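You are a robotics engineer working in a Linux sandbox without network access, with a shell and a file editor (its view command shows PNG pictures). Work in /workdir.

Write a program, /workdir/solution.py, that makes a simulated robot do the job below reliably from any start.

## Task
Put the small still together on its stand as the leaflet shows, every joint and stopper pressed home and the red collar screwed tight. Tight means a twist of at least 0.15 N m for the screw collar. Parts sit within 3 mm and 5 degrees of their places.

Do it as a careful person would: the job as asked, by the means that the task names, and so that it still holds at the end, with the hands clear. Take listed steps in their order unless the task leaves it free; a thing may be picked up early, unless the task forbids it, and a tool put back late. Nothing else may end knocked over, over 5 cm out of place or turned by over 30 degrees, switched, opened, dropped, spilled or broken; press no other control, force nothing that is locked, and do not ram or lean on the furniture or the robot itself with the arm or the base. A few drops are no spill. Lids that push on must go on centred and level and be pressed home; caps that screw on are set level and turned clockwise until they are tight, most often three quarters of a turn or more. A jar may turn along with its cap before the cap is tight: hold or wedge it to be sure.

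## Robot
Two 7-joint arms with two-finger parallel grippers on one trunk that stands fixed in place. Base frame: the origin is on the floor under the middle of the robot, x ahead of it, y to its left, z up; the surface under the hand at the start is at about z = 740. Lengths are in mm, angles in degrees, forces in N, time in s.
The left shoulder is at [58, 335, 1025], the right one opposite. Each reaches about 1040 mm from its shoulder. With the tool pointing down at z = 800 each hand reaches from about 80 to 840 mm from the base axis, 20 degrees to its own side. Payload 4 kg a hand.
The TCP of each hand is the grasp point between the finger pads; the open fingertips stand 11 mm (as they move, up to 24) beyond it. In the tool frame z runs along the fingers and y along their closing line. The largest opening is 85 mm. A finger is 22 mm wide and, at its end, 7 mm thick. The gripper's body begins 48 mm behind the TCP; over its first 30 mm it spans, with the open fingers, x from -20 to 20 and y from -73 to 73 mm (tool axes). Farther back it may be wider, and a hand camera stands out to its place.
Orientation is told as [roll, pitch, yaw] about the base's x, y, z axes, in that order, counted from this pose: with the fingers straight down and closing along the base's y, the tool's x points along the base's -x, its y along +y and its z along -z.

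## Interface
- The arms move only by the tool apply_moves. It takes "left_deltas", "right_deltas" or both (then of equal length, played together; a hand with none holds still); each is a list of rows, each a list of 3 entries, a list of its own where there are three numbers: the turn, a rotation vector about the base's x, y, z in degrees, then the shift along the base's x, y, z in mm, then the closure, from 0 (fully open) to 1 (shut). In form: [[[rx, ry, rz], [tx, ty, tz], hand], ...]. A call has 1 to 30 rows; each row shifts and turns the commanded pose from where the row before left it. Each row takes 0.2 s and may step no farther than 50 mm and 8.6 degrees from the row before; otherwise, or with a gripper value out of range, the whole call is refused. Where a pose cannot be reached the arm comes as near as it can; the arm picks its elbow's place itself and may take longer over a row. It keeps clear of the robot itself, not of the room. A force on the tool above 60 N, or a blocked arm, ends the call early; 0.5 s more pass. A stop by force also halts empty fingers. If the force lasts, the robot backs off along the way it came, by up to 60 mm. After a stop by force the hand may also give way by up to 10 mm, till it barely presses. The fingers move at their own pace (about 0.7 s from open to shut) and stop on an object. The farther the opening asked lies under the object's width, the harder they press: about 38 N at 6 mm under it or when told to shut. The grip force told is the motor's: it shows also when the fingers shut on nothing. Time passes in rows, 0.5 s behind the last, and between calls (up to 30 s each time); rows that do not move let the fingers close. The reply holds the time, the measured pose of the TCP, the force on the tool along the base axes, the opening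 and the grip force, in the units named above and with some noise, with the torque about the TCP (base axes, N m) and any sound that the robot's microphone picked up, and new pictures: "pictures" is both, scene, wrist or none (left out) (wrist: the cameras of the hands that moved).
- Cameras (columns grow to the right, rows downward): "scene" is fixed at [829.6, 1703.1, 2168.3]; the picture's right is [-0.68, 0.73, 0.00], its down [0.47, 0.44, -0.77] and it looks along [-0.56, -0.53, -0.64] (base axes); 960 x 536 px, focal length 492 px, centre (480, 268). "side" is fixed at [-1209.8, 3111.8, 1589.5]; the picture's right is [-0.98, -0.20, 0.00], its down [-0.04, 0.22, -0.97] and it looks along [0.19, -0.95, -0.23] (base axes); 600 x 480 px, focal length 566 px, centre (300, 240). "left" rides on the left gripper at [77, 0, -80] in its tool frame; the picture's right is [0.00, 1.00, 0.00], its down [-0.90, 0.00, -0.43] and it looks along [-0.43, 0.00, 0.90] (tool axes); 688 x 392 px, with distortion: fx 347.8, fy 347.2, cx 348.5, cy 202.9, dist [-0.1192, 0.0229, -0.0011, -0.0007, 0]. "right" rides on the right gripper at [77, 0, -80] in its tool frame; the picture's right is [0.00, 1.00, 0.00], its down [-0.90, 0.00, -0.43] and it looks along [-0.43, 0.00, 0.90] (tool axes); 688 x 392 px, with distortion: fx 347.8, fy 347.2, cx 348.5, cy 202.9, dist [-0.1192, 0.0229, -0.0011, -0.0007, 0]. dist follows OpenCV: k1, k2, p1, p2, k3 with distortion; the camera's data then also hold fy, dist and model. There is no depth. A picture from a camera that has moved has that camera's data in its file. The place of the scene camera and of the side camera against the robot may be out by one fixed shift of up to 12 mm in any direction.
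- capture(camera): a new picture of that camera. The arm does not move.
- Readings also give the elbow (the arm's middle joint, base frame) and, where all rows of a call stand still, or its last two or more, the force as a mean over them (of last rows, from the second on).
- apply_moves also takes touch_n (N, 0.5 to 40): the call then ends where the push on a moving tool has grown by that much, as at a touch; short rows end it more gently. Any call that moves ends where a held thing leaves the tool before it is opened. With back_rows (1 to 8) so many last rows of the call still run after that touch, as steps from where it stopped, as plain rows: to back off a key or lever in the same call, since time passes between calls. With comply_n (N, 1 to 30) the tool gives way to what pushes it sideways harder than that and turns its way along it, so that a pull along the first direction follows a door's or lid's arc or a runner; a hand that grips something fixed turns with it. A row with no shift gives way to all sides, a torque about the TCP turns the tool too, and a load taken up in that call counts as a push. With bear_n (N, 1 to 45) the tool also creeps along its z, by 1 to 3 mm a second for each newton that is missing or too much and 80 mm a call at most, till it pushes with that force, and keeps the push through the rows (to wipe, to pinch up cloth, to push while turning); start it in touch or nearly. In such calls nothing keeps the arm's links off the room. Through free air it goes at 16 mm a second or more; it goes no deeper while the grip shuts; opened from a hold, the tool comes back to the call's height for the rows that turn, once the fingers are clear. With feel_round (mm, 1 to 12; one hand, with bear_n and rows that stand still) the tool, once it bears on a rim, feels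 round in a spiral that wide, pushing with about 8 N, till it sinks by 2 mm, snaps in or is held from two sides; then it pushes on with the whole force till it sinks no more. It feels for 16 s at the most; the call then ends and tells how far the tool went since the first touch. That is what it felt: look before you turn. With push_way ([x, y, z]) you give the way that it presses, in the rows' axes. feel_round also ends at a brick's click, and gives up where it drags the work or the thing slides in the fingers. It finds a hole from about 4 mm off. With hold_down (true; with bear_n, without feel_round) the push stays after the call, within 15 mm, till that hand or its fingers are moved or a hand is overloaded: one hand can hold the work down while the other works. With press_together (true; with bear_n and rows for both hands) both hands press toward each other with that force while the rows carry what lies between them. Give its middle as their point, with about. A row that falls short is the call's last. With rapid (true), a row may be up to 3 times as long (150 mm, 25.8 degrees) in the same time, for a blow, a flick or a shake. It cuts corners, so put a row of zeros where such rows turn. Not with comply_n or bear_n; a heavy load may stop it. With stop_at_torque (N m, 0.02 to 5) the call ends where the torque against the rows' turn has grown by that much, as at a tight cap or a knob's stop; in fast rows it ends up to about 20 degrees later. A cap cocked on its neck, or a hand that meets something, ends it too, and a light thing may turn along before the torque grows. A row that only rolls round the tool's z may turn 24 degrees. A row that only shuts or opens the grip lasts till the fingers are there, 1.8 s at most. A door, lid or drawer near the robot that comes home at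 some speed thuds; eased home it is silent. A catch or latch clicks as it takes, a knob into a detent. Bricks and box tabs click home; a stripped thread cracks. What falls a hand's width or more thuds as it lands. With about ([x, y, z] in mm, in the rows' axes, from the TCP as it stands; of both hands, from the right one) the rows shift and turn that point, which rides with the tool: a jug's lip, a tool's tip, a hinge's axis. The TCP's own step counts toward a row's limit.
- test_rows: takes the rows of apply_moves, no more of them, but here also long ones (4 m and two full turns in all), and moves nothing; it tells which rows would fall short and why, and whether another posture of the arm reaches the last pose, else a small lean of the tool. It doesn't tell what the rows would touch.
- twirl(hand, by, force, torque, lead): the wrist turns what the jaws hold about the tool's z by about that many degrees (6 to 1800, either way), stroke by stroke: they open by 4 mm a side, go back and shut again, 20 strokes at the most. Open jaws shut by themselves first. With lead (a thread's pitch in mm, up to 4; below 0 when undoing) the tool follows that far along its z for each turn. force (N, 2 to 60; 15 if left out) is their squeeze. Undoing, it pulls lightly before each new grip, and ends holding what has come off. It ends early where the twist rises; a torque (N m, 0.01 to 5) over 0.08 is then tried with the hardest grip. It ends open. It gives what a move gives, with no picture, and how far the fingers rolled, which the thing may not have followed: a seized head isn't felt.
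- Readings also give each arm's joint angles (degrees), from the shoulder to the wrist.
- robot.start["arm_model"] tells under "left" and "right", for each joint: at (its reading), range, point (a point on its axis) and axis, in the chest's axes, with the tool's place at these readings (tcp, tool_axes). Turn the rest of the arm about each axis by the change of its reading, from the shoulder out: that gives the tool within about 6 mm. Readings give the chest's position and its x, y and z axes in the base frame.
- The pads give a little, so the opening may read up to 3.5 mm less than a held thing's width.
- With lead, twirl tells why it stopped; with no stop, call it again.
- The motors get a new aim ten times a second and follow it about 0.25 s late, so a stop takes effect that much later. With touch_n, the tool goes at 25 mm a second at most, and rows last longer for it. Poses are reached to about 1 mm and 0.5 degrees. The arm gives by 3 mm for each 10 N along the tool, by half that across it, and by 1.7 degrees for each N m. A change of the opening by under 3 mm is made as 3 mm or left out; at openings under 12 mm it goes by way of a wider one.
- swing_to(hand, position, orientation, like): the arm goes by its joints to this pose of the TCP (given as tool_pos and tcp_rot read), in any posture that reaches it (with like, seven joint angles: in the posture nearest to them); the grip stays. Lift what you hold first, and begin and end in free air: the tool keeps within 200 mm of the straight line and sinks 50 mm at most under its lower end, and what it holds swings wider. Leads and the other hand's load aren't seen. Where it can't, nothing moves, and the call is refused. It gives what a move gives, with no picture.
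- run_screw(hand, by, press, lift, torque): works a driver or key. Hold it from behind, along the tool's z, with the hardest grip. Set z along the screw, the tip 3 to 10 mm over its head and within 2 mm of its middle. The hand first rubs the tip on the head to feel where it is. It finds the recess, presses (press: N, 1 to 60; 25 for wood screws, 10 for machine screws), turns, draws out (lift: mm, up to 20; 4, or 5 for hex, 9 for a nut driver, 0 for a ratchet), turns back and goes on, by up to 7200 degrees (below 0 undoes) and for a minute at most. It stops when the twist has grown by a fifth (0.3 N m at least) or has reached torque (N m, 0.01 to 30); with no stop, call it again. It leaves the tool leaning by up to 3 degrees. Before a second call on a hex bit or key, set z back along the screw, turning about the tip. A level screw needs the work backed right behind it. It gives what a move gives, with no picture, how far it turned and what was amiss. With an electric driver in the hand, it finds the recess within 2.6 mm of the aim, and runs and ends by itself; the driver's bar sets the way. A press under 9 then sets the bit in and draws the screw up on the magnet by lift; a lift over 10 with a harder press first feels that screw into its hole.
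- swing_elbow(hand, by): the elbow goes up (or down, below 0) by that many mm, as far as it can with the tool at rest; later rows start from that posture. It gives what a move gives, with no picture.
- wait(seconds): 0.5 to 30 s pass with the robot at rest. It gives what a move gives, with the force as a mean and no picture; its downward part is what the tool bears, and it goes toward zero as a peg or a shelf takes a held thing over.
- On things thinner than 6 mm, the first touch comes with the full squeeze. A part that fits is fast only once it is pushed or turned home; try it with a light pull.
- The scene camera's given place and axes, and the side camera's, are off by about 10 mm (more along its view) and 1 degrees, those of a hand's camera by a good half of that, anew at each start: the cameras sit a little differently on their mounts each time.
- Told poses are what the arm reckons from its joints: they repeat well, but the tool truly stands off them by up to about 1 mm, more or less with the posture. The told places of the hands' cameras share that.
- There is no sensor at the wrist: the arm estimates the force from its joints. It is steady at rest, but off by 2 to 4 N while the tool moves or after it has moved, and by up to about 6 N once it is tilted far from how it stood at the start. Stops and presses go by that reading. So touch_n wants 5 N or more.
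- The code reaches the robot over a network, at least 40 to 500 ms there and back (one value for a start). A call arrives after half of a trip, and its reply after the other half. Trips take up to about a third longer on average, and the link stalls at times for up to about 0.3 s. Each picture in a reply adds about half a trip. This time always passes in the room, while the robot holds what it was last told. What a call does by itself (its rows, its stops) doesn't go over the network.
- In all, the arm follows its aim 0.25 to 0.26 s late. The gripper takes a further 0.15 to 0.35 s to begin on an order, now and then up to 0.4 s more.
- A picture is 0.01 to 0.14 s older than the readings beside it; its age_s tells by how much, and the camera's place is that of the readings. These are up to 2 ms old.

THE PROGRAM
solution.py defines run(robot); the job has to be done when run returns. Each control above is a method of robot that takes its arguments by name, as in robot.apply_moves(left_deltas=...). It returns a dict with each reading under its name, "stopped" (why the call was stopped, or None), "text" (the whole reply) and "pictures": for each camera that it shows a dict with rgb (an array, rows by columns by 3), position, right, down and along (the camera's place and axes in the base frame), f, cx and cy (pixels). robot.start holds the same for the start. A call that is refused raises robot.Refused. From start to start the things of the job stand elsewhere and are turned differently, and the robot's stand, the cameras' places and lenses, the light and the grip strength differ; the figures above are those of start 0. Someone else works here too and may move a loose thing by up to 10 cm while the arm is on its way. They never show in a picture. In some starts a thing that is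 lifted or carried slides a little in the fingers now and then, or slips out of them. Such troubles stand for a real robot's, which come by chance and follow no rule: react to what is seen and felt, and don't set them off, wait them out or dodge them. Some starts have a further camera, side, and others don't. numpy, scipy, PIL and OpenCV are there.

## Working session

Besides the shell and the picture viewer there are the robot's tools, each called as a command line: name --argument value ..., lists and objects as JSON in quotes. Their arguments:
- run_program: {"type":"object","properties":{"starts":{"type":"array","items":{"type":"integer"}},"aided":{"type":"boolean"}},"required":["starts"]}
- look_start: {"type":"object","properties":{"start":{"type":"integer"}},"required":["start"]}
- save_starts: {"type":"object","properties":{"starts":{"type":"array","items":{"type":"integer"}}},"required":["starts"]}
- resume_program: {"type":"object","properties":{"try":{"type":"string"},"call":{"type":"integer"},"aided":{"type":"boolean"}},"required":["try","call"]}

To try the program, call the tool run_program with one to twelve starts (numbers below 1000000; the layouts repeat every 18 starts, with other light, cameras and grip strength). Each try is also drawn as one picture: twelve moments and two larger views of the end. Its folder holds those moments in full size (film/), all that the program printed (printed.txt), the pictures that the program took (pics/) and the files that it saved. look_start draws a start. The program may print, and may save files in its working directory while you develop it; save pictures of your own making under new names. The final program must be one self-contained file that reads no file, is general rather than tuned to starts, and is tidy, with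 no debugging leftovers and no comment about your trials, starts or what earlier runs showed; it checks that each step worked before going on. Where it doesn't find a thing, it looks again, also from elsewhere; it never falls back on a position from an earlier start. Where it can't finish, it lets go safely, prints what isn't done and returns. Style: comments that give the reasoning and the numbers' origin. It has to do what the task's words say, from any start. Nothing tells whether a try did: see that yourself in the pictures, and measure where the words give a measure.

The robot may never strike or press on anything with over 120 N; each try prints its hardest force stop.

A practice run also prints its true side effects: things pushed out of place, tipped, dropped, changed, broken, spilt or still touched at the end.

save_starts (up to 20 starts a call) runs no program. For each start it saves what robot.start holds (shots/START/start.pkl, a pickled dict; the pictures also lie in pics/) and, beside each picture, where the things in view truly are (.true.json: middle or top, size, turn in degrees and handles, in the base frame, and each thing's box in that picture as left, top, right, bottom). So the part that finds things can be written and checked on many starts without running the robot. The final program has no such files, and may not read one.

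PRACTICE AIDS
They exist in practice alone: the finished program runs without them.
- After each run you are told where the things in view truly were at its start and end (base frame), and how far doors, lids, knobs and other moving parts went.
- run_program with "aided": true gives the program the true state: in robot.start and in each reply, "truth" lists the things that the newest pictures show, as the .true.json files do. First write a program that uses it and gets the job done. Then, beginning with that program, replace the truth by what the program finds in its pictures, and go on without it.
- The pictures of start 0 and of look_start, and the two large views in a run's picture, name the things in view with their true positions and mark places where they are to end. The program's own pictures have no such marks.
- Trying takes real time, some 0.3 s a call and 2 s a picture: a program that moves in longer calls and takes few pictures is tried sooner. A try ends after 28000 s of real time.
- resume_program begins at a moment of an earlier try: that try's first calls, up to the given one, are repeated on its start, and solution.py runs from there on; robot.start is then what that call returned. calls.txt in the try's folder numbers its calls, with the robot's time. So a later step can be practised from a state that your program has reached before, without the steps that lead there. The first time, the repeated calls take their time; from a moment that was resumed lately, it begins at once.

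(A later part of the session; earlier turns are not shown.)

```bash
cd /workdir; cat src/e_vision.py; cat tmp/dbg.py
```

```text
# ---------------------------------------------------------------- seeing

class View:
    """One picture of a hand's camera. eye is the object that knows how that camera truly sits."""

    def __init__(self, picture, eye, gap):
        self.rgb, self.eye, self.gap = np.ascontiguousarray(picture["rgb"]), eye, gap
        self.lens = [picture["f"], picture["fy"], picture["cx"], picture["cy"], *picture["dist"]]
        self.told = pose(frame(picture["along"], picture["right"]), picture["position"]) @ inverse(CAMERA)
        self.grey, self.other_arm = eye.grey, Solids()

    @property
    def tool(self):
        return shifted(self.told, self.eye.shift)

    @property
    def camera(self):
        return self.tool @ self.eye.mount

    def project(self, points):
        """Pixels of points, whether they lie in the picture, and the size of a pixel there."""
        fx, fy, cx, cy, k1, k2, p1, p2, _ = self.lens
        C = self.camera
        x, y, depth = np.moveaxis((points - C[:3, 3]) @ C[:3, :3], -1, 0)
        x, y = x / np.maximum(depth, 1), y / np.maximum(depth, 1)
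        r2 = x * x + y * y
        bulge = 1 + k1 * r2 + k2 * r2 * r2
        u = cx + fx * (x * bulge + 2 * p1 * x * y + p2 * (r2 + 2 * x * x))
        v = cy + fy * (y * bulge + 2 * p2 * x * y + p1 * (r2 + 2 * y * y))
        rows, columns = self.rgb.shape[:2]
        inside = (depth > 30) & (r2 < 2.2) & (u > 3) & (v > 3) & (u < columns - 4) & (v < rows - 4)
        return np.stack([u, v], -1), inside, depth / fx

    def sample(self, pixels):
        flat = np.clip(pixels, -9, 2000).reshape(-1, pixels.shape[-2], 2).astype(np.float32)
        parts = [cv2.remap(self.rgb, flat[i:i + 30000], None, cv2.INTER_LINEAR, borderMode=cv2.BORDER_REPLICATE)
                 for i in range(0, len(flat), 30000)]
        return np.concatenate(parts).reshape(pixels.shape[:-1] + (3,)).astype(np.float32)

    def cover(self, solids):
        """The mask of the pixels that these solids cover."""
        fx, fy, cx, cy, *dist = self.lens
        rows, columns = self.rgb.shape[:2]
        pixels = np.dstack(np.meshgrid(np.arange(1.5, columns, 4), np.arange(1.5, rows, 4)))
        rays = cv2.undistortPoints(pixels.reshape(-1, 1, 2), np.array([[fx, 0, cx], [0, fy, cy], [0, 0, 1]]), np.array(dist))
        ends = carry(self.camera, 2000 * np.pad(rays[:, 0], ((0, 0), (0, 1)), constant_values=1))
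        hit = solids.cross(self.camera[:3, 3], ends, grow=1.5).reshape(pixels.shape[:2])
        return cv2.resize(hit.astype(np.float32), (columns, rows)) > 0.2

    def classify(self, bench, covered):
        """Gives each pixel one bit for each colour that it may have, judged against the grey of the bench
        where these solids don't cover it."""
        self.blind = self.cover(hand_solids(self.gap).at(self.tool))
        on_bench = self.cover(bench) & ~self.blind
        light = np.log(cv2.GaussianBlur(self.rgb, (0, 0), 0.8).astype(np.float32) + 10)
        seen = light[::4, ::4][(on_bench & ~self.cover(covered))[::4, ::4]]
        if len(seen) > 500:
            # The table is the most common colour there and is darker than the things that cover it.
            self.eye.grey = np.median(seen[seen.sum(1) <= np.percentile(seen.sum(1), 70)], 0)
        self.grey = self.eye.grey
        light -= self.grey.astype(np.float32)
        bright = light.mean(-1)
        hue = light - bright[..., None]
        strength = np.linalg.norm(hue, axis=-1)
        # Sheen and shadows change the table's brightness slowly, so that is followed from place to place.
        small, plain, around = bright[::4, ::4], ((strength < 0.15) & on_bench)[::4, ::4], 0.0
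        for _ in range(6):
            weight = (plain & (np.abs(small - around) < 0.15)).astype(np.float32)
            around = cv2.GaussianBlur(weight * small, (0, 0), 5) / (cv2.GaussianBlur(weight, (0, 0), 5) + 0.02)
        bright -= cv2.resize(around, bright.shape[::-1])
        # Where one channel is over-exposed, a colour comes out paler and less true.
        pale = (self.rgb.max(-1) > 240) & (self.rgb.min(-1) < 225)
        least = np.maximum(np.where(pale, 0.92, 0.97) * strength, np.where(pale, 0.16, 0.23))
        tests = [hue @ unit(v).astype(np.float32) > np.maximum(least, 0.65 * (name == "copper")) for name, v in HUES.items()]
        tests += [(bright > 0.17) & (strength < 0.25), (bright < -0.25) & (strength < 0.3)]
        self.classes = sum(test.astype(np.uint16) << bit for bit, test in enumerate(tests))
        self.unknown = np.where(on_bench, 0, 0xFFFF).astype(np.uint16)


class Eye:
    """How a hand's camera truly sits on the tool, and how far that arm stands off its told places."""

    def __init__(self):
        self.mount, self.shift, self.grey = CAMERA.copy(), np.zeros(3), np.log([110.0, 115.0, 125.0])


MIX = np.array(list(MIXES.values()), np.float32)


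def find_edges(shape, T, view, reach, screens=None):
    """Looks for the edges of a shape at each of the poses T within reach pixels of where they should be.
    Gives for each edge point its place, its way out, how far out the edge was found, that finding's
    weight, and whether the point can be seen at all."""
    eye = view.camera[:3, 3]
    points, ways, shows, colours, groups = shape.outline(carry(inverse(T), [eye])[:, 0])
    points, ways = points @ np.swapaxes(T[:, :3, :3], 1, 2) + T[:, None, :3, 3], ways @ np.swapaxes(T[:, :3, :3], 1, 2)
    pixels, inside, size = view.project(points)
    shows &= inside
    if screens is not None:
        shows[shows] = ~screens.cross(points[shows], eye, grow=1.0)
    offset, weight = np.zeros((2,) + shows.shape)
    if shows.any():
        step = view.project(points[shows] + size[shows, None] * ways[shows])[0] - pixels[shows]
        line = view.sample(pixels[shows][:, None] + np.arange(-reach - 2, reach + 3)[:, None] * step[:, None])
        # Dividing by the line's own mean takes out the exposure and the colour cast.
        colours = np.broadcast_to(colours, shows.shape)[shows]
        glare = np.log(line[:, -2:].mean(1) + 10).mean(1) > view.grey.mean() + 0.5
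        line = np.einsum("nsc,nc->ns", line, MIX[colours] / (line.mean(1) + 15))
        fall = line[:, :-2] - line[:, 2:]
        # Before the white stand or leaflet, frosted glass may as well be the darker side of its edge.
        either = glare & (colours == COLOURS.index("white")) & bool(shape.rods)
        fall[either] = np.abs(fall[either])
        peak = (fall[:, 1:-1] >= fall[:, :-2]) & (fall[:, 1:-1] >= fall[:, 2:])
        nearness = np.exp(-0.5 * (np.arange(-reach, reach + 1) / (0.5 + 0.6 * reach)) ** 2)
        best = np.argmax(peak * np.minimum(fall[:, 1:-1], 0.6 + 0.1 * fall[:, 1:-1]) * nearness, 1)
        rows = np.arange(len(best))
        a, b, c = (fall[rows, best + k] for k in range(3))
        offset[shows] = (best - reach + np.clip((c - a) / np.maximum(2 * (2 * b - a - c), 1e-3), -0.5, 0.5)) * size[shows]
        weight[shows] = peak[rows, best] * np.clip((b - 0.08) / 0.2, 0, 1)
    return Edges(points, ways, offset, weight, shows, size, groups)


@dataclass
class Edges:
    points: np.ndarray
    ways: np.ndarray
    offset: np.ndarray
    weight: np.ndarray
    shows: np.ndarray
    size: np.ndarray
    groups: np.ndarray

    def agreement(self, within):
        """The weights, lowered where an edge lies more than so many pixels off."""
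        return self.weight / (1 + (self.offset / (within * self.size)) ** 2) ** 2

    def slopes(self, about):
        """How each offset changes with a turn (in radians) about that point and with a shift."""
        return np.concatenate([np.cross(self.points - about[..., None, :], self.ways), self.ways], -1)


def nudged(T, step, about):
    R = turn(np.degrees(step[..., :3]))
    return pose(R, step[..., 3:] + about - np.einsum("...ij,...j->...i", R, about)) @ T


def twist(T, T0, point):
    """The turn (in radians) from T0 to T and the shift of a point that rides with them."""
    R = T[..., :3, :3] @ np.swapaxes(T0[..., :3, :3], -1, -2)
    return np.concatenate([np.radians(turn_of(R)), (carry(T, [point]) - carry(T0, [point]))[..., 0, :]], -1)


def doubt(tilt, yaw, across, up):
    """The information matrix of a pose that is unsure by so many degrees and mm."""
    return np.diag(1 / np.array([*np.radians([tilt, tilt, yaw]), across, across, up]) ** 2)


def fit(shape, T, views, sure, screens=None, reaches=(6, 4, 3, 2, 2)):
    """Moves each of the poses T till the shape's edges lie on those of the pictures; sure is the
    information on the poses given. Returns the poses, and for each and each group of edges the count
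    of points that agree and of those that could be seen."""
    T0, T = T, T.copy()
    hands = [Solids.union([hand_solids(v.gap).at(v.tool), v.other_arm, screens or Solids()]) for v in views]
    for i, reach in enumerate((*reaches, 1)):
        middle = carry(T, [shape.middle])[:, 0]
        A = np.broadcast_to(sure, (len(T), 6, 6)).copy()
        b = -np.einsum("nij,nj->ni", A, twist(T, T0, shape.middle))
        agree, seen = np.zeros((2, len(T), shape.groups))
        for view, hand in zip(views, hands):
            near = view.project(carry(T, shape.solids.T[:, :3, 3]))[1].any(1)
            if near.any():
                e = find_edges(shape, T[near], view, reach, hand)
                J, w = e.slopes(middle[near]), e.agreement(0.5 + 0.5 * reach) / e.size ** 2
                A[near] += np.swapaxes(J * w[..., None], 1, 2) @ J
                b[near] += np.einsum("npi,np->ni", J, w * e.offset)
                member = np.eye(shape.groups)[e.groups]
                agree[near] += e.agreement(2.0) @ member
                seen[near] += e.shows @ member
        if i == len(reaches):
            return T, agree, seen
        # The small damping keeps ways that no edge tells about, such as a round part's roll, from drifting.
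        T = nudged(T, np.linalg.solve(A + doubt(10, 10, 5, 5), b[..., None])[..., 0], middle)


def best_fit(shape, T, views, sure, screens, tries=np.eye(4)[None]):
    """The best of the fits that start from T, moved by each of the tries, and its share of edges found."""
    found, agree, seen = fit(shape, T @ tries, views, sure, screens, (7, 5, 4, 3, 2, 2))
    score = agree.sum(1) / (seen.sum(1) + 6)
    # Of two fits that are about as good, the one nearer to T is taken.
    best = np.argmax(score - np.abs(carry(found, shape.marks) - carry(T, shape.marks)).max((1, 2)) / 200)
    return found[best], score[best]


class Volume:
    """How well the pictures agree, cell by cell above the table, that a colour is there."""
    CELL = 4.0

    def __init__(self, views, low, high):
        self.views, self.low, self.layers = views, np.array(low, float), {}
        self.grid = np.stack(np.meshgrid(*(np.arange(a, b, self.CELL) for a, b in zip(low, high)), indexing="ij"), -1)

    def layer(self, colour, height):
        """The score of each cell in the layer with that number, from 0 to 1."""
        if colour.startswith("not "):
            return 1 - self.layer(colour[4:], height)
        if height not in self.layers:
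            points = np.dstack([self.grid, np.full(self.grid.shape[:2], height * self.CELL)])
            self.layers[height] = bits = []
            for view in self.views:
                pixels, inside, _ = view.project(points)
                u, v = np.round(pixels[inside]).astype(int).T
                bits.append((inside, view.classes[v, u] & ~view.unknown[v, u], ~view.unknown[v, u]))
        if (colour, height) not in self.layers:
            yes, known = np.zeros((2,) + self.grid.shape[:2], np.float32)
            for inside, classes, told in self.layers[height]:
                yes[inside] += classes >> COLOURS.index(colour) & 1
                known[inside] += told >> COLOURS.index(colour) & 1
            self.layers[colour, height] = cv2.GaussianBlur((yes + 0.1) / (known + 0.3), (3, 3), 0.6)
        return self.layers[colour, height]

    def guesses(self, shape, rest, yaws, taken, count=8):
        """The most likely places of a shape that rests in this way and doesn't run through what is taken,
        each with the share of probes met."""
        if np.abs(carry(rest, shape.marks)[:, :2]).max() < 1:
            yaws = np.array([0, 45.0])  # an upright round part is the same all round
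        local, turned = np.array([p for p, _ in shape.probes], float), spin(yaws) @ rest
        heights = np.round(carry(rest, local)[:, 2] / self.CELL).astype(int)
        layers = [self.layer(colour, h) for (_, colour), h in zip(shape.probes, heights)]
        wanted = np.array([colour in COLOURS for _, colour in shape.probes])
        scores, poses = [], []
        # Three probes take turns to lead, since the place of one may be hidden.
        for lead in np.flatnonzero(wanted)[np.unique(np.linspace(0, wanted.sum() - 8, 3).astype(int) // 4 * 4)]:
            cells, first = np.argwhere(layers[lead] > 0.45), carry(turned, local[[lead]]) * (1, 1, 0)
            cells = cells[taken.distance(np.c_[self.low + cells * self.CELL, np.full(len(cells), heights[lead] * self.CELL)], 2) > 0]
            met = np.zeros((2, len(cells), len(yaws)), np.float32)
            for k, offset in enumerate(np.round((carry(turned, local) - first)[..., :2] / self.CELL).swapaxes(0, 1)):
                i, j = np.moveaxis(np.clip(cells[:, None] + offset.astype(int), 0, np.array(layers[k].shape) - 1), -1, 0)
                met[int(wanted[k])] += layers[k][i, j] / np.sum(wanted == wanted[k])
            cell, yaw = np.unravel_index(np.argsort(-met[0] * met[1], axis=None)[:1500], met[0].shape)
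            scores.append(met.prod(0)[cell, yaw])
            poses.append(shifted(turned[yaw], np.pad(self.low + cells[cell] * self.CELL, ((0, 0), (0, 1))) - first[yaw, 0]))
        T = np.concatenate(poses)
        marks, found = carry(T, shape.marks), []
        score = np.concatenate(scores) * (taken.distance(carry(T, shape.core), 1).min(1) > -4)
        while len(found) < count and score.max(initial=0) > 0.2:
            k = np.argmax(score)
            found.append((score[k], T[k]))
            score = score * (np.linalg.norm(marks - marks[k], axis=-1).max(-1) > 9)
        return found


def calibrate(views, things, reaches=(8, 6, 4, 3, 2, 2, 2)):
    """Fits both cameras' mounts, both arms' shifts and the poses of these things (pairs of shape and
    pose) to all views at once. The hand's own fingers tell where its camera sits, the things seen from
    several places how it is turned. Returns the poses."""
    eyes = list({id(v.eye): v.eye for v in views}.values())
    poses = [T for _, T in things]
    count = 9 * len(eyes) + 6 * len(things)
    for reach in reaches:
        A, b = np.zeros((count, count)), np.zeros(count)
        for view in views:
            k, R, place = 9 * eyes.index(view.eye), view.tool[:3, :3], view.camera[:3, 3]
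            hand = hand_solids(view.gap).at(view.tool)
            for i, (shape, T) in enumerate([(finger_shape(view.gap), view.tool), *zip((s for s, _ in things), poses)]):
                e = find_edges(shape, T[None], view, reach, hand if i else None)
                J = np.zeros((e.offset.shape[1], count))
                J[:, k:k + 6] = -(e.slopes(place[None])[0].reshape(-1, 2, 3) @ R).reshape(-1, 6)
                if i:
                    J[:, k + 6:k + 9] = -e.ways[0]
                    J[:, 9 * len(eyes) + 6 * i - 6:][:, :6] = e.slopes(T[None, :3, 3])[0]
                w = (e.agreement(0.5 + 0.5 * reach) / e.size ** 2)[0]
                A, b = A + (J.T * w) @ J, b + (J.T * w) @ e.offset[0]
        for n, eye in enumerate(eyes):
            # The task gives about 6 mm and 0.6 degrees for a mount and 1 mm for an arm.
            k = 9 * n
            A[k:k + 9, k:k + 9] += block_diag(doubt(0.6, 0.6, 6, 6), np.eye(3) * 2)
            b[k:k + 9] -= np.concatenate([doubt(0.6, 0.6, 6, 6) @ twist(eye.mount, CAMERA, (0, 0, 0)), 2 * eye.shift])
        for n, T in enumerate(poses):
            k = 9 * len(eyes) + 6 * n
            # The first thing stands on the table, whose height fixes how far the cameras sit behind the fingers.
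            sure = doubt(0.02, 5, 10, 10 if n else 0.05)
            A[k:k + 6, k:k + 6] += sure
            b[k:k + 6] -= sure @ np.append(np.cross(Z, T[:3, 2]), (T[2, 3] - TABLE) * Z)
        step = np.linalg.solve(A, b)
        for n, eye in enumerate(eyes):
            eye.mount = nudged(eye.mount, step[9 * n:9 * n + 6], eye.mount[:3, 3])
            eye.shift = eye.shift + step[9 * n + 6:9 * n + 9]
        poses = [nudged(T, s, T[:3, 3]) for T, s in zip(poses, step[9 * len(eyes):].reshape(-1, 6))]
    return poses


def rough_mount(view):
    """A first guess at the camera's place from the open fingers: the shift that puts most of their
    edges on edges of the picture, out of all within 12 mm."""
    shape = finger_shape(view.gap)
    shifts = np.array(list(itertools.product(np.arange(-12, 12.1, 2.0), repeat=3)))
    e = find_edges(shape, view.tool @ pose(p=-shifts), view, 4)
    view.eye.mount = shifted(view.eye.mount, shifts[np.argmax(e.agreement(6).sum(1))])


def resting(name, tilt, roll, floor):
    """The pose in which a part, rolled about its z and then tilted, touches a level floor."""
    R = turn([0, tilt, 0]) @ turn([0, 0, roll])
    return pose(R, (0, 0, floor - (PARTS[name].hull @ R.T)[:, 2].min()))


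def usual_rests(name, table):
    """The ways in which a part stands or lies by itself, on the table or in its rack."""
    rests = [resting(name, *way, table) for way in [(0, 0), *RESTS.get(name, [] if name in SQUAT else [(90, 0)])]]
    return rests + ([pose(p=(0, 0, table + IN_RACK[name]))] if name in IN_RACK else [])


def odd_rests(name, table):
    """All other ways, in steps that the edge fit can bridge: leaning, or up on something."""
    rolls = np.arange(0, 360, 30.0) if name in BRANCHED else [0.0]
    return [resting(name, tilt, roll, table + up)
            for tilt in np.arange(0, 181, 15.0) for roll in (rolls if 0 < tilt < 180 else [0.0]) for up in (0, 8, 16, 24)]


def colour_match(shape, T, views):
    """For each pose, the share of its probes that show their colour in the views."""
    points = carry(T, [p for p, colour in shape.probes if colour in COLOURS])
    bits = np.array([COLOURS.index(colour) for _, colour in shape.probes if colour in COLOURS])
    yes, known = np.zeros((2, len(T)))
    for view in views:
        pixels, inside, _ = view.project(points)
        u, v = np.moveaxis(np.round(pixels * inside[..., None]).astype(int), -1, 0)
        inside &= ~view.blind[v, u]
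        yes += (inside * (view.classes[v, u] >> bits & 1)).sum(1)
        known += inside.sum(1)
    return yes / (known + 1)


def search(shape, volume, rests, sure, screens=None, taken=Solids(), yaws=np.arange(0, 360, 5.0), most=24):
    """Poses of a shape in the volume's views, the best first, each with a score from 0 to 1."""
    guesses = sorted((g for rest in rests for g in volume.guesses(shape, rest, yaws, taken)), key=lambda g: -g[0])
    if not guesses:
        return []
    T0 = np.array([T for _, T in guesses[:most]])
    T, agree, seen = fit(shape, T0, volume.views, sure, screens)
    # A fit that had to leave its rest by far has taken another thing for this one.
    strain = np.einsum("ni,ij,nj->n", *(lambda t: (t, sure, t))(twist(T, T0, shape.middle)))
    score = np.exp(np.log((agree + 1) / (seen + 6)).mean(1)) * np.sqrt(colour_match(shape, T, volume.views)) / (1 + strain / 60)
    return [(score[i], T[i]) for i in np.argsort(-score)]


def share_out(candidates):
    """Picks from these triples of score, name and pose one for each part, so that no two run through each
    other and the sum of the scores is highest. The frosted joints of all glass parts look alike, so a
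    part that explains more of them counts for more."""
    worth = np.array([score * (1 + 0.3 * PARTS[name].groups) for score, name, _ in candidates])
    clash = np.array([[name == other for _, other, _ in candidates] for _, name, _ in candidates])
    cores = [carry(T, PARTS[name].core) for _, name, T in candidates]
    for row, (_, name, T) in zip(clash, candidates):
        depth = PARTS[name].solids.at(T).distance(np.concatenate(cores), 1)
        row |= np.minimum.reduceat(depth, np.cumsum([0, *map(len, cores[:-1])])) < -2
    clash, order = clash | clash.T, list(np.argsort(-worth))

    def greedy(order):
        chosen, free = [], np.ones(len(worth), bool)
        for k in order:
            if free[k]:
                chosen, free = [*chosen, k], free & ~clash[k]
        return chosen
    best = greedy(order)
    # Each candidate in turn is given the first choice.
    for k in order:
        best = max(best, greedy([k, *best, *order]), key=lambda chosen: worth[chosen].sum())
    return [candidates[k] for k in best]

import pickle,time,re,base64,zlib
TRUE={"heating block":"heating block","cork mat":"cork mat","flask":"boiling flask","cooling block":"cooling block","column":"fractionating column","receiver":"graduated receiver","gauze":"copper gauze roll","adaptor":"vent adaptor","sleeve":"lagging sleeve","condenser":"coil condenser","drying tube":"drying tube","bridge":"still bridge","plug":"vent plug","bush":"sealing bush","stopper":"joint stopper","collar":"screw collar","thermometer":"stem thermometer"}
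TRUTH={};CALLS=[0];JOB=[];START={};CLOCK=[0];FINE=False
np.set_printoptions(precision=1,suppress=True,linewidth=200)
def say(*a):
    t=' '.join('%.2f'%x if isinstance(x,(float,np.floating)) else re.sub(r'\s+',' ',str(x)).replace('[ ','[').replace('-0. ','0 ').replace('. ',' ').replace('.]',']') for x in a if x is not None)
    with open('say.txt','a') as f: f.write('%d %s%s\n'%(CALLS[0],t,'' if t[0]==' ' else ' @%d'%CLOCK[0]))
def off(name,T):
    t=TRUTH.get(TRUE.get(name))
    if t: return 'err%s t%s'%(carry(T,[PARTS[name].middle])[0]-t['centre'],t.get('tilt'))
class Spy:
    def __init__(s,r): s.r=r;s.start={**START,**r.start};s.Refused=r.Refused
    def __getattr__(s,n):
        def f(**k):
            try: r=getattr(s.r,n)(**k)
            except s.r.Refused as e: say('  refused',n,str(e));raise
            CALLS[0]+=1;CLOCK[0]=r.get('clock',CLOCK[0])
            tr=r.get('truth') or []
            for t in (tr['things'] if isinstance(tr,dict) else tr): TRUTH[t['name']]=t
            odd=[l for l in r['text'].split('\n') if l and not re.match(r'(left|right)[_ ]|clock|chest|taken|stops so far|stopped in row \d+ \(\w+ hand\): the force on the tool changed by as',l)]
            if odd and n!='capture' and n!='twirl': say('  note',' | '.join(odd)[:200])
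            with open('text.txt','a') as f: f.write('#%d %s %s\n%s\n'%(CALLS[0],n,{a:b for a,b in k.items() if 'deltas' not in a and a not in('position','orientation','like')},r['text']))
            return r
        return f
_view=Arm.view
def view(self):
    v=_view(self)
    if JOB:
        j=JOB[0];v.call=CALLS[0]
        pickle.dump(dict(side=self.side,lens=v.lens,told=v.told,gap=v.gap,grey=self.eye.grey,mount=self.eye.mount,shift=self.eye.shift,places=dict(j.places),fitted=list(j.fitted),truth=dict(TRUTH),jpg=cv2.imencode('.jpg',v.rgb,[1,96,cv2.IMWRITE_JPEG_SAMPLING_FACTOR,cv2.IMWRITE_JPEG_SAMPLING_FACTOR_444])[1],
            arms=[(a.T,a.q,a.gap,a.holds,a.grip) for a in j.arms]),open('v%04d.pkl'%CALLS[0],'wb'))
    return v
Arm.view=view
_press=Arm.press
def press(self,force,give,step=3.0):
    out,z0,rows=[],self.T[2,3],self.rows
    def logged(*a,**k):
        r=rows(*a,**k);out.append('%.1f:%.0f'%(self.T[2,3]-z0,self.force[2]));side.append(self.force[:2]);return r
    self.rows,side=logged,[]
    try: return _press(self,force,give,1.5 if FINE else step)
    finally: del self.rows;say('  press',' '.join(out),side[-2] if len(side)>1 else None)
Arm.press=press
def wrap_log(name):
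    f=getattr(Job,name)
    def g(self,*a,**k):
        before=dict(self.places);r=f(self,*a,**k)
        ch=[n for n in PARTS if (n in before)!=(n in self.places) or n in before and np.abs(before[n]-self.places[n]).max()>0.01]
        def bad(n):
            t=TRUTH.get(TRUE[n]);return not t or np.linalg.norm(carry(self.places[n],[PARTS[n].middle])[0]-t['centre'])>3.5
        if len(ch)>8: ch=[n for n in ch if n not in self.places or TRUTH and bad(n)]
        say(name,[x for x in a if isinstance(x,str)],'; '.join('%s %s'%(n,'%s t%d %s'%(carry(self.places[n],[PARTS[n].middle])[0].round(),angle_between(self.places[n][:3,2],Z),off(n,self.places[n]) or '') if n in self.places else 'gone') for n in ch),'missing',sorted(self.missing()));return r
    setattr(Job,name,g)
wrap_log('take_stock');wrap_log('inspect')
_advance=Job.advance
def advance(self,step):
    if not any(a.holds for a in self.arms):
        pickle.dump(dict(start={k:v for k,v in START.items() if k!='pictures' and k!='truth'},places=self.places,fitted=self.fitted,arms=[(a.eye.mount,a.eye.shift,a.eye.grey,a.lag,a.closure) for a in self.arms],calls=CALLS[0]),open('s%04d.pkl'%CALLS[0],'wb'))
    return _advance(self,step)
Job.advance=advance
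_init=Job.__init__
def init(self,robot): _init(self,robot);JOB.append(self)
Job.__init__=init
_run=run
def run(robot):
    import traceback
    if 'RESUME' in globals():
        S=pickle.loads(zlib.decompress(base64.b64decode(RESUME[min(RESUME,key=lambda t:abs(t-robot.start['clock']))])));START.update(S['start']);CALLS[0]=S['calls']
        K=Kinematics.__init__;Kinematics.__init__=lambda s,start,side:K(s,S['start'],side)
        def prepare(self):
            self.places,self.fitted=S['places'],S['fitted'];self.room=room_round(self.places['stand'][:3,3]);self.unfound=self.missing();self.home=set(self.fitted)
            for a,x in zip(self.arms,S['arms']): a.eye.mount,a.eye.shift,a.eye.grey,a.lag,a.closure=x
            for a in self.arms: a.set_gap(OPEN*(1-a.closure))
            if 'patch' in globals(): patch(self)
        Job.prepare=prepare;_do=Job.do;Job.do=lambda s,step:None if step.name in s.home else _do(s,step)
    else: START.update(robot.start)
    try: _run(Spy(robot))
    except Exception: say(traceback.format_exc()[-700:]);print(traceback.format_exc()[-300:])
    print('cpu',round(time.process_time()),'calls',CALLS[0],'fitted',len(JOB[0].fitted))
```

```bash
cd /workdir; ls runs | tail -14; for s in 52 43 37; do echo "== $s"; awk '/ bush /{f=1} f' runs/016_start$s/say.txt | grep -v "cornered\|refused" | awk '/ plug (left|right)/{f=1} f' | cut -c1-190 | head -75; done
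```

```text
015_start34
015_start35
016_start37
016_start38
016_start39
016_start40
016_start41
016_start43
016_start45
016_start46
016_start50
016_start51
016_start52
016_start53
== 52
== 43
== 37
```

```bash
cd /workdir; ls runs/016_start52 | head; ls runs/016_start52 | tail -3; for s in 52 43 37; do echo "== $s"; awk '/^[0-9]+ bush (left|right) True/{f=1} f' runs/016_start$s/say.txt | grep -v "cornered\|refused" | cut -c1-170 | head -64; done
```

```text
calls.txt
film
film.png
pics
printed.txt
s0070.pkl
s0102.pkl
s0143.pkl
s0174.pkl
s0213.pkl
v1418.pkl
v1422.pkl
v1427.pkl
== 52
723 bush right True 5.70 [594.5 172.1 1034.5] 30.00 tilts 30.00 30.00 @1516
727  seen 0.74 [[-1.1 0.2 -0.1]] err[-1.6 -0.1 -0.1] t0
729  seen 0.83 [[0.2 -0.1 -0.4]] err[-1.4 -0.1 -0.4] t0
731  grip 11.20 12.60 [-0.7 -0.7 0.1]
758  mouth 0.40 [0 -1.2 0.2]
758  held 0.39 [0 0.1 0 -0.5 1 -0.2] 0.44 [-5.9 9.8 0 -1.4 -0.9 1.1]
758  -> 0.36 err[-0.7 -1.7 -0.1] t3
765  low 4.44 [-2.1 -1 1.4]
768  low 4.84 [-1.6 0.5 1.1]
773  low 4.64 [-2.4 -1.3 0.5]
778  low 2.34 [-2.3 -1 -0.9]
781  after 0.23 [0.9 -0.2 0.1] 0.05 err[1.4 2.9 -1.4] t46
790  after 0.26 [0.3 -0.9 1 ] 1.00 err[1 2.2 -0.5] t46
790  over left 2.69 8.00 7.29
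800  low 2.04 [2.5 0.8 1.2]
807  press -0.4:4 -1.3:7 -2.0:10 -2.7:13 -3.1:15 -3.2:17 -1.6:4 [2.1 -0.5]
807  pressed on 0.44
808 stopper right True 3.77 [594.5 52.1 1002.5] -30.00 tilts 42.00 30.00 @1676
813  seen 0.30 [[-0.4 1.8 0 ]] err[-0.7 1.8 -0.7] t72
826 inspect ['stopper'] stopper [522 -137 750] t71 err[0 -0.5 -0.6] t72 missing [] @1711
826 !! the stopper isn't where it was @1711
826 stopper right True 3.81 [594.5 52.1 1002.5] -30.00 tilts 42.00 30.00 @1711
830  seen 0.51 [[-1.1 0 -0.4]] err[-1.1 -0.5 -1 ] t72
832  seen 0.47 [[-0.1 -0.1 -0.4]] err[-1.2 -0.6 -1 ] t72
834  grip 23.90 23.00 [1.7 -0.7 -0.7]
849  mouth 0.38 [-0.1 -0.2 0.2]
849  held 0.44 [-0.1 -0.1 0 -1.2 0.7 0.1] 0.47 [-1.6 -1.5 0 -0.9 0.5 0 ]
849  -> 0.54 err[0.1 0 1 ] t1
854  low 1.53 [-2.6 -0.7 0.6]
859  note heard: snap
860  press -0.2:3 -0.5:6 -1.2:10 -1.4:13 -2.0:15 -1.0:2 [-3.2 -3.2]
862 collar right True 3.72 [594.5 172.1 1037.3] 90.00 tilts 30.00 30.00 @1785
866  seen 0.72 [[1.3 -0.7 -0.3]] err[1.1 -1.1 -0.8] t0
868  seen 0.68 [[-0.6 0.3 0.1]] err[0.5 -0.7 -0.4] t0
870  grip 26.00 26 [-3.7 -1.1 -1.4]
887  mouth 0.42 [0 -2.1 -0.2]
887  held 0.77 [0 0.2 0 -0.6 -0.2 1.4] 0.81 [-0.3 1.3 0 -0.8 -0.3 1.4]
887  -> 0.75 err[0 -0.4 0.5] t0
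894  low 8.59 [-2.9 -0.1 0.4]
897  after 0.76 [2.1 -2.9 7.6] 0.38 err[1.5 0.2 -0.1] t0
911  after 0.80 [0.4 -2.3 8.2] 0.37 err[0 0.8 0.5] t0
911  over left 3.94 0.00 12.92
922  holder bridge 4.45 30.00 [-6 0 61.5] 24.60
931  grip 24.50 [1.3 -0.9 1.2]
932  collar 0.69 [0.3 -1 -0.1] err[0.3 -0.2 0.3] t0
935  twirl [0.6 0.9 -2.3] 450.00 4 [-0.2 -0.2 -0.3]
939  twirl [1 0.1 -2.9] 117.00 3 the twist at the wrist rose to the torque asked for [0.2 0.5 -0.1]
941  twirl [0.6 0.5 -2.7] 18.00 2 the twist at the wrist rose to the torque asked for [1.7 -1.9 -0.6]
945  over left 2.81 8.00 1.95
951  low 3.56 [3.2 -0.4 1.3]
952  press -0.1:2
952  pressed on 3.46
953 thermometer right True 2.18 [594.5 172.1 1002.8] 105.00 tilts 30.00 30.00 @2048
957  seen 0.65 [[0.2 0.3 0.1]] err[-0.8 -0.1 -0.4] t0
959  seen 0.76 [[-0.1 0.1 -0.1]] err[-0.9 0 -0.6] t0
961  grip 5.90 5.40 [-3.4 0.2 -1.4]
977  mouth 0.49 [0.1 -3.1 2.9]
977  held 0.57 [-0.1 0.1 0 0.2 0.5 2 ] 0.60 [0.2 0.7 0 -0.4 0.7 2.1]
977  -> 0.58 err[-0.2 0.3 2.4] t0
984  low 46.98 [-1.4 -0.7 0.4]
989  low 48.08 [-1 -0.4 0.2]
994  low 47.58 [-1.7 -1.2 1.2]
999  low 47.18 [-3.1 -1.1 0.7]
1004  low 47.68 [-1.7 -0.6 0.6]
== 43
736 bush right True 5.48 [595.8 121.9 1034.5] 30.00 tilts 30.00 30.00 @1434
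741  seen 0.79 [[0 -0.4 -0.2]] err[0.5 -0.1 -0.2] t0
743  seen 0.84 [[0.2 0.2 -0.9]] err[0.7 0.1 -0.9] t0
745  grip 11.00 12.60 [0.2 1.3 3.9]
765  mouth 0.56 [-0.5 -1.6 -0.4]
765  held 0.28 [0 0.1 0 0.3 -0.1 -0.7] 0.43 [-5.8 9.7 0 -1.4 -0.9 0.4]
765  -> 0.32 err[-0.8 -0.8 0.1] t4
772  low 0.02 [-1.3 2.4 4.1]
775  after 0.58 [-0.6 -2.5 -0.3] 0.40 err[1.2 0.4 -1.9] t38
775  over left 4.34 8.00 2.41
788  low 1.61 [-0.7 0.1 3.8]
794  press -0.5:6 -1.1:9 -1.8:11 -2.2:15 -2.5:17 -1.0:4 [-2.7 1.1]
794  pressed on 0.61
795 stopper right True 5.34 [595.8 1.9 1002.5] 90.00 tilts 42.00 30.00 @1554
801  seen 0.54 [[0.5 -0.3 -0.9]] err[1.2 -0.5 -1.5] t72
803  seen 0.53 [[-0.2 0.2 -0.9]] err[1 -0.3 -1.5] t72
805  grip 23.90 23.00 [-1.8 0.3 -2.4]
816  mouth 0.45 [-0.5 -2 -0.6]
816  held 0.44 [0 0 0 -0.4 -0.6 0.6] 0.48 [-1.9 0.4 0 -0.4 -0.8 0.7]
816  -> 0.58 err[0.4 0.1 1.2] t0
823  low 1.55 [1.2 1.4 8.4]
826  note heard: snap
829  press -0.2:12 -0.5:16 -1.3:19 -1.1:11 -1.2:8 -1.1:6 [0.9 1 ]
831 collar right True 3.49 [595.8 121.9 1037.3] 90.00 tilts 30.00 30.00 @1619
835  seen 0.78 [[-0.1 0 1 ]] err[1.2 -0.7 0.5] t0
837  seen 0.82 [[-0.1 0.1 0.9]] err[1.1 -0.6 0.4] t0
839  grip 25.10 26 [-0.7 -0.2 -1.8]
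850  mouth 0.44 [-0.9 -1.1 -0.2]
850  held 0.70 [0 0 0 -0.2 0.4 0.1] 0.76 [0 3.8 0 -1.4 0.3 0.2]
850  -> 0.78 err[-0.1 0.4 -0.2] t0
857  low 8.25 [-1.2 0.3 0.5]
860  after 0.75 [-0.7 -2.6 11.1] 0.31 err[0.1 -0.7 3.4] t1
872  after 0.79 [-0.6 -2.2 8 ] 0.66 err[0.2 -0.4 0.3] t1
872  over left 3.21 0.00 13.06
879  holder bridge 4.08 30.00 [-6 0 61.5] 24.60
885  grip 24.30 [-0.1 0.9 3.4]
886  collar 0.69 [-0.4 0.5 -0.1] err[0.8 0.2 -0.8] t0
888  twirl [0.1 0 -0.6] 63.00 2 the twist at the wrist rose to the torque asked for [0 0.9 2.3]
890  twirl [0.7 -0.3 -3.5] 450.00 4 [-0.4 1.9 3.6]
894  twirl [0.7 -0.2 -5 ] 292.00 5 the twist at the wrist rose to the torque asked for [-0.1 1.4 3.4]
896  twirl [0.6 0.3 -4.7] 53.00 2 the twist at the wrist rose to the torque asked for [0.9 0.3 3.2]
900  twirl [0.1 0.9 -4.8] 1.00 2 the twist at the wrist rose to the torque asked for [-0.1 0.1 2.6]
904  over left 2.79 8.00 1.95
910  low 1.59 [0.3 1.4 1 ]
912  press -0.1:2 -0.2:2 [0.3 1.5]
912  pressed on 1.39
913 thermometer right True 1.91 [595.8 121.9 1002.8] 45.00 tilts 30.00 30.00 @1883
919  seen 0.69 [[-0.3 -0.1 0.2]] err[0.5 -0.8 -0.3] t0
921  seen 0.79 [[0 0 -0]] err[0.5 -0.9 -0.5] t0
923  grip 6.10 5.40 [0.2 1 -0.2]
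938  mouth 0.61 [-0.3 -2.8 1.1]
938  held 0.67 [-0.3 0.4 0 -0.4 0 2.5] 0.69 [-0.5 0.7 0 -0.7 -0.3 2.5]
938  -> 0.65 err[0.8 0 2 ] t0
946  low 3.52 [0 0.1 1.9]
949  after 0.58 [-0.5 -5.7 5.5] 3.42 err[1.1 0.2 2.7] t1
964  after 0.57 [-0.3 -2.1 4.8] 0.43 err[0.6 0.5 2.1] t1
964  over left 4.46 16.00 7.62
975  low 2.05 [-1.8 0.4 1.9]
981  press -0.3:6 -0.5:9 -0.7:12 -0.8:16 -0.9:17 -0.2:3 [0.2 1.2]
981  pressed on 1.85
== 37
814 bush right True 5.51 [593.1 122.2 1034.5] 15.00 tilts 30.00 30.00 @1667
819  seen 0.73 [[0.3 -0.6 -0.2]] err[-1.5 0.3 -0.2] t0
821  seen 0.82 [[0 0 -0.7]] err[-1.5 0.2 -0.7] t0
823  grip 11.20 12.60 [1.6 1 0.2]
845  mouth 0.52 [1 -2.3 0.4]
845  held 0.33 [0 0 0 0.1 0.9 2.1] 0.43 [-5.9 9.9 0 -1.1 -1 1.4]
845  -> 0.38 err[-0.8 -2.5 0.5] t7
852  low 0.66 [1.1 0.8 2.5]
855  after 0.42 [1.5 -1.2 -0.4] 0.10 err[-0.4 3 -1.9] t35
868  after 0.24 [-0.1 -0.8 0.5] 0.39 err[-1.9 3.5 -1 ] t35
868  over left 3.02 8.00 1.59
878  low 1.29 [-1.6 -0.1 3.4]
886  press -0.7:6 -1.9:9 -3.0:11 -4.1:14 -4.6:16 -4.9:17 -2.8:5 -1.9:4 [-0.7 1.4]
886  pressed on -0.61
887 stopper right False 7.90 [412.7 -127.3 745.6] -60.00 tilts 18.00 18.00 @1809
894  seen 0.38 [[0.2 -0.2 -0.7]] err[-1.2 0.6 -1.3] t72
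896  seen 0.30 [[-0.2 -0.1 -1.1]] err[-1.4 0.5 -1.8] t72
898  grip 23.60 23.00 [1 -0.4 0.2]
910  held 0.43 [0.1 0 0 0.3 -0.3 1.5] 0.47 [-6.1 -3.4 0.5 0.3 -0.2 0.9]
910  -> 0.55 err[-0.6 -0.4 0.2] t72
914  low 0.55 [1 0.4 -0.2]
916 stopper right True 3.34 [593.1 2.2 1002.5] -30.00 tilts 42.00 30.00 @1869
921  seen 0.22 [[-3.1 -0.9 -0.3]] err[-1.1 0.1 0.1] t74
933 inspect ['stopper'] stopper [417 -141 750] t72 err[-1.3 0.4 0.4] t74 missing [] @1902
933 !! the stopper isn't where it was @1902
933 stopper right True 3.35 [593.1 2.2 1002.5] -30.00 tilts 42.00 30.00 @1902
940  seen 0.57 [[0 0.3 -0.9]] err[-1.3 0.7 -0.6] t74
942  seen 0.55 [[0.1 -0.4 -0.7]] err[-1.2 0.3 -0.4] t74
944  grip 22.40 23.00 [0.9 -0.6 -0.6]
965  mouth 0.51 [2.4 -3.5 -1 ]
965  held 0.42 [0 0.1 0 -0.2 0.4 -2.6] 0.45 [1.3 2.3 0 -0.7 0.7 -2.2]
965  -> 0.54 err[-0.8 -0.4 0.8] t3
972  low 1.40 [1.1 0.5 5.2]
975  note heard: snap
977  press -0.3:10 -0.8:13 -1.9:16 -1.5:6 -1.4:4 [2.2 0.5]
979 collar right True 3.47 [593.1 122.2 1037.3] 90.00 tilts 30.00 30.00 @1994
983  seen 0.65 [[1.1 -1.7 -0.9]] err[-0.4 -0.9 -1.4] t0
985  seen 0.58 [[-0.2 0.2 -0.6]] err[-0.6 -0.7 -1.1] t0
987  grip 25.20 26 [1 1.1 -0.1]
1004  mouth 0.59 [0.7 -3.3 -0.4]
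1004  held 0.75 [0 0.2 0 -0.7 -0.2 0.4] 0.76 [0 1.4 0 -1 -0.2 0.5]
1004  -> 0.78 err[-1.3 -1.3 0.2] t0
1011  low 8.14 [1 0.1 3.7]
1014  after 0.73 [2.7 -2.7 6.4] 0.22 err[0.8 -0.5 -1.3] t0
1029  after 0.79 [1.3 -2.9 7.6] 0.50 err[-0.5 -0.7 -0.1] t0
1029  over left 4.18 0.00 12.92
1036  holder bridge 4.08 30.00 [-6 0 61.5] 24.60
1045  grip 24.40 [2.1 0.2 -1 ]
1046  collar 0.74 [0.1 0 0.1] err[-0.4 -0.7 0 ] t0
1050  twirl [0.4 0.5 -3 ] 450.00 4 [1.4 1.9 2.1]
1053  twirl [0.4 0.6 -5.7] 450.00 4 [1.8 0.1 1 ]
1057  twirl [0.4 0.6 -7.4] 220.00 4 the twist at the wrist rose to the torque asked for [3.1 0.2 -1.4]
1061  twirl [1 0.7 -6.8] 2.00 2 the twist at the wrist rose to the torque asked for [1.5 0.4 -0.8]
1065  over left 2.82 8.00 1.95
1072  low -1.08 [0.6 -0.6 1.6]
1073  press -0.1:2
1073  pressed on -1.18
1074 thermometer right True 1.74 [593.1 122.2 1002.8] 105.00 tilts 30.00 30.00 @2310
1079  seen 0.64 [[0.6 -0.2 0.1]] err[-1.5 0.4 -0.4] t0
1081  seen 0.74 [[-0.4 0.1 0 ]] err[-1.9 0.5 -0.5] t0
1083  grip 5.60 5.40 [1.8 -0.1 -0.3]
1097  mouth 0.68 [1.3 -3.8 -0.1]
1097  held 0.59 [-0.2 0.2 0 0.6 -0.2 2.6] 0.63 [-1.4 0.9 0 -0.2 -2 2 ]
1097  -> 0.61 err[-0.9 -1 1.5] t0
```

```bash
cd /workdir; for d in runs/016_start* runs/015_start*; do echo "== $d"; awk '/^[0-9]+ bush (left|right) True/{f=1} /^[0-9]+ stopper (left|right)/{f=0} f' $d/say.txt | grep "bush \(left\|right\)\|held\|->\|low\|after\|pressed" | cut -c1-120 | sed 's/^[0-9]* *//' | tr '\n' '|' | cut -c1-700; echo;  grep -h "twirl" $d/say.txt | awk '{s=0; for(i=1;i<=NF;i++) if($i ~ /\]$/ && s==0){s=1; printf "%s %s; ", $i, $(i+1)}}'; echo; done
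```

```text
== runs/016_start37
bush right True 5.51 [593.1 122.2 1034.5] 15.00 tilts 30.00 30.00 @1667|held 0.33 [0 0 0 0.1 0.9 2.1] 0.43 [-5.9 9.9 0 -1.1 -1 1.4]|-> 0.38 err[-0.8 -2.5 0.5] t7|low 0.66 [1.1 0.8 2.5]|after 0.42 [1.5 -1.2 -0.4] 0.10 err[-0.4 3 -1.9] t35|after 0.24 [-0.1 -0.8 0.5] 0.39 err[-1.9 3.5 -1 ] t35|low 1.29 [-1.6 -0.1 3.4]|pressed on -0.61|

] 450.00; -5.7] 450.00; -7.4] 220.00; -6.8] 2.00; 
== runs/016_start38
bush right True 4.39 [546.3 72.6 1034.5] 45.00 tilts 15.00 15.00 @1818|held 0.34 [0 0 0 -0.5 -0.4 2.9] 0.34 [0.2 -4.9 0 0.1 -0.5 2.5]|-> 0.45 err[0.5 -1.1 2.2] t2|low 0.89 [1.2 -0.9 1.2]|after 0.45 [0.1 -1.3 0.5] 0.82 err[1.3 2.2 1 ] t0|low -0.99 [-0.3 -0.7 3.4]|pressed on -1.79|

-4.1] 450.00; -6.3] 450.00; -7.4] 232.00; -8.2] 2.00; 
== runs/016_start39


== runs/016_start40
bush right True 4.68 [544.9 122.6 1034.5] 45.00 tilts 15.00 15.00 @1333|held 0.33 [0 0 0 -0.1 0.5 1.8] 0.41 [-8.8 5.1 -0.1 -1.4 -1 2 ]|-> 0.37 err[-1.7 0.5 2.1] t2|low 1.34 [0.7 -0.3 2.7]|after 0.73 [0.8 -1.8 0 ] 0.88 err[-0.3 -0.2 0.5] t0|low -1.09 [-2.4 0.2 3.8]|pressed on -1.59|

-2.3] 450.00; -5.4] 450.00; -6.7] 252.00; -7.5] 1.00; 
== runs/016_start41
bush right True 5.45 [595.4 123 1034.5] 45.00 tilts 30.00 30.00 @1310|note stopped in row 1 (right hand): the held thing left the tool; the commanded pose is now the measured one|bush right True 5.50 [595.4 123 1034.5] 30.00 tilts 30.00 30.00 @1360|held 0.50 [0 -0.1 0 1 -0.5 0.4] 0.51 [0 -5.2 0 1.6 0.6 0.8]|-> 0.51 err[0.8 0.5 1.4] t1|low 1.09 [1 1.7 3.5]|after 0.28 [0.3 -0.8 -0.8] 0.24 err[1.8 2.2 -1.3] t1|after 0.57 [-0.6 -1.7 -0.3] 0.33 err[0.8 1.3 -0.8] t1|low -1.34 [0.5 -0.8 2 ]|pressed on -1.94|

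-1.6] 450.00; -4.6] 450.00; ] 241.00; -7.3] 2.00; 
== runs/016_start43
bush right True 5.48 [595.8 121.9 1034.5] 30.00 tilts 30.00 30.00 @1434|held 0.28 [0 0.1 0 0.3 -0.1 -0.7] 0.43 [-5.8 9.7 0 -1.4 -0.9 0.4]|-> 0.32 err[-0.8 -0.8 0.1] t4|low 0.02 [-1.3 2.4 4.1]|after 0.58 [-0.6 -2.5 -0.3] 0.40 err[1.2 0.4 -1.9] t38|low 1.61 [-0.7 0.1 3.8]|pressed on 0.61|

-0.6] 63.00; -3.5] 450.00; ] 292.00; -4.7] 53.00; -4.8] 1.00; 
== runs/016_start45


== runs/016_start46
bush right True 4.41 [545.6 72.7 1034.5] 45.00 tilts 15.00 15.00 @1363|held 0.33 [0 0 0 -0.5 0.2 0.4] 0.37 [4.9 -5 0 -0.2 0.1 0 ]|-> 0.30 err[-0.1 -0.8 -0.3] t2|low 0.64 [-1.9 -0.8 1.5]|after 0.72 [0.3 -1.5 -0.1] 0.55 err[0.9 0.3 0.3] t0|low -1.64 [-1.8 -1.3 3.4]|pressed on -2.44|

-2.6] 450.00; -5.6] 450.00; -6.5] 216.00; -6.9] 2.00; 
== runs/016_start50


== runs/016_start51
bush right True 4.18 [595.2 22.5 1034.5] 0.00 tilts 15.00 15.00 @1603|held 0.36 [0 0 0 0.3 0.7 1.7] 0.44 [-7.2 1.9 0 -0.1 -0.9 1.7]|-> 0.37 err[-0.1 -3 0.1] t2|low 4.12 [-1.3 1.3 0.7]|low 3.82 [-1.6 0.7 -0.2]|low 2.62 [-0.5 0.4 -0.1]|low -0.28 [-1 -0.1 3.8]|after 0.48 [0.8 -0.1 1.4] 1.01 err[1 3.3 -1.1] t51|low 2.94 [-0.7 1.1 1.5]|pressed on 1.64|

] 450.00; -5.2] 450.00; -7.2] 251.00; -7.2] 2.00; 
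== runs/016_start52
bush right True 5.70 [594.5 172.1 1034.5] 30.00 tilts 30.00 30.00 @1516|held 0.39 [0 0.1 0 -0.5 1 -0.2] 0.44 [-5.9 9.8 0 -1.4 -0.9 1.1]|-> 0.36 err[-0.7 -1.7 -0.1] t3|low 4.44 [-2.1 -1 1.4]|low 4.84 [-1.6 0.5 1.1]|low 4.64 [-2.4 -1.3 0.5]|low 2.34 [-2.3 -1 -0.9]|after 0.23 [0.9 -0.2 0.1] 0.05 err[1.4 2.9 -1.4] t46|after 0.26 [0.3 -0.9 1 ] 1.00 err[1 2.2 -0.5] t46|low 2.04 [2.5 0.8 1.2]|pressed on 0.44|

-2.3] 450.00; -2.9] 117.00; -2.7] 18.00; 
== runs/016_start53
bush right True 6.08 [644.7 171.9 1034.5] 45.00 tilts 45.00 45.00 @1472|held 0.55 [0 0.1 0 -1 0.6 2.6] 0.47 [-3.2 3.4 0 -1.3 -0.3 2.5]|-> 0.58 err[-0.6 0.2 1.5] t1|note stopped in row 12 (right hand): the held thing left the tool; the commanded pose is now the measured one|low 1.82 [-1.1 -0.5 -0.9]|after 0.65 [0.7 -2 -0.7] 0.65 err[0.4 -0.2 -0.3] t0|low -0.62 [0.7 -1.2 0.2]|pressed on -1.42|

] 450.00; -5.4] 450.00; -7.8] 232.00; -8.6] 2.00; 
== runs/015_start19


== runs/015_start20


== runs/015_start21


== runs/015_start25


== runs/015_start26


== runs/015_start27


== runs/015_start28


== runs/015_start31
bush right True 4.18 [545.1 -28.7 1034.6] -165.00 tilts 15.00 15.00 @1377|note heard: thud | stopped (right hand): the held thing left the tool; the commanded pose is now the measured one|held 0.51 [0 0 -0.1 -1.2 -0.1 -2.4] 0.54 [-13.5 0.3 3.9 -1.4 -0.2 -2.4]|-> 0.53 err[-0.7 0.9 -0.8] t71|low -0.88 [2.4 0.9 4.4]|


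== runs/015_start32


== runs/015_start33


== runs/015_start34


== runs/015_start35
```

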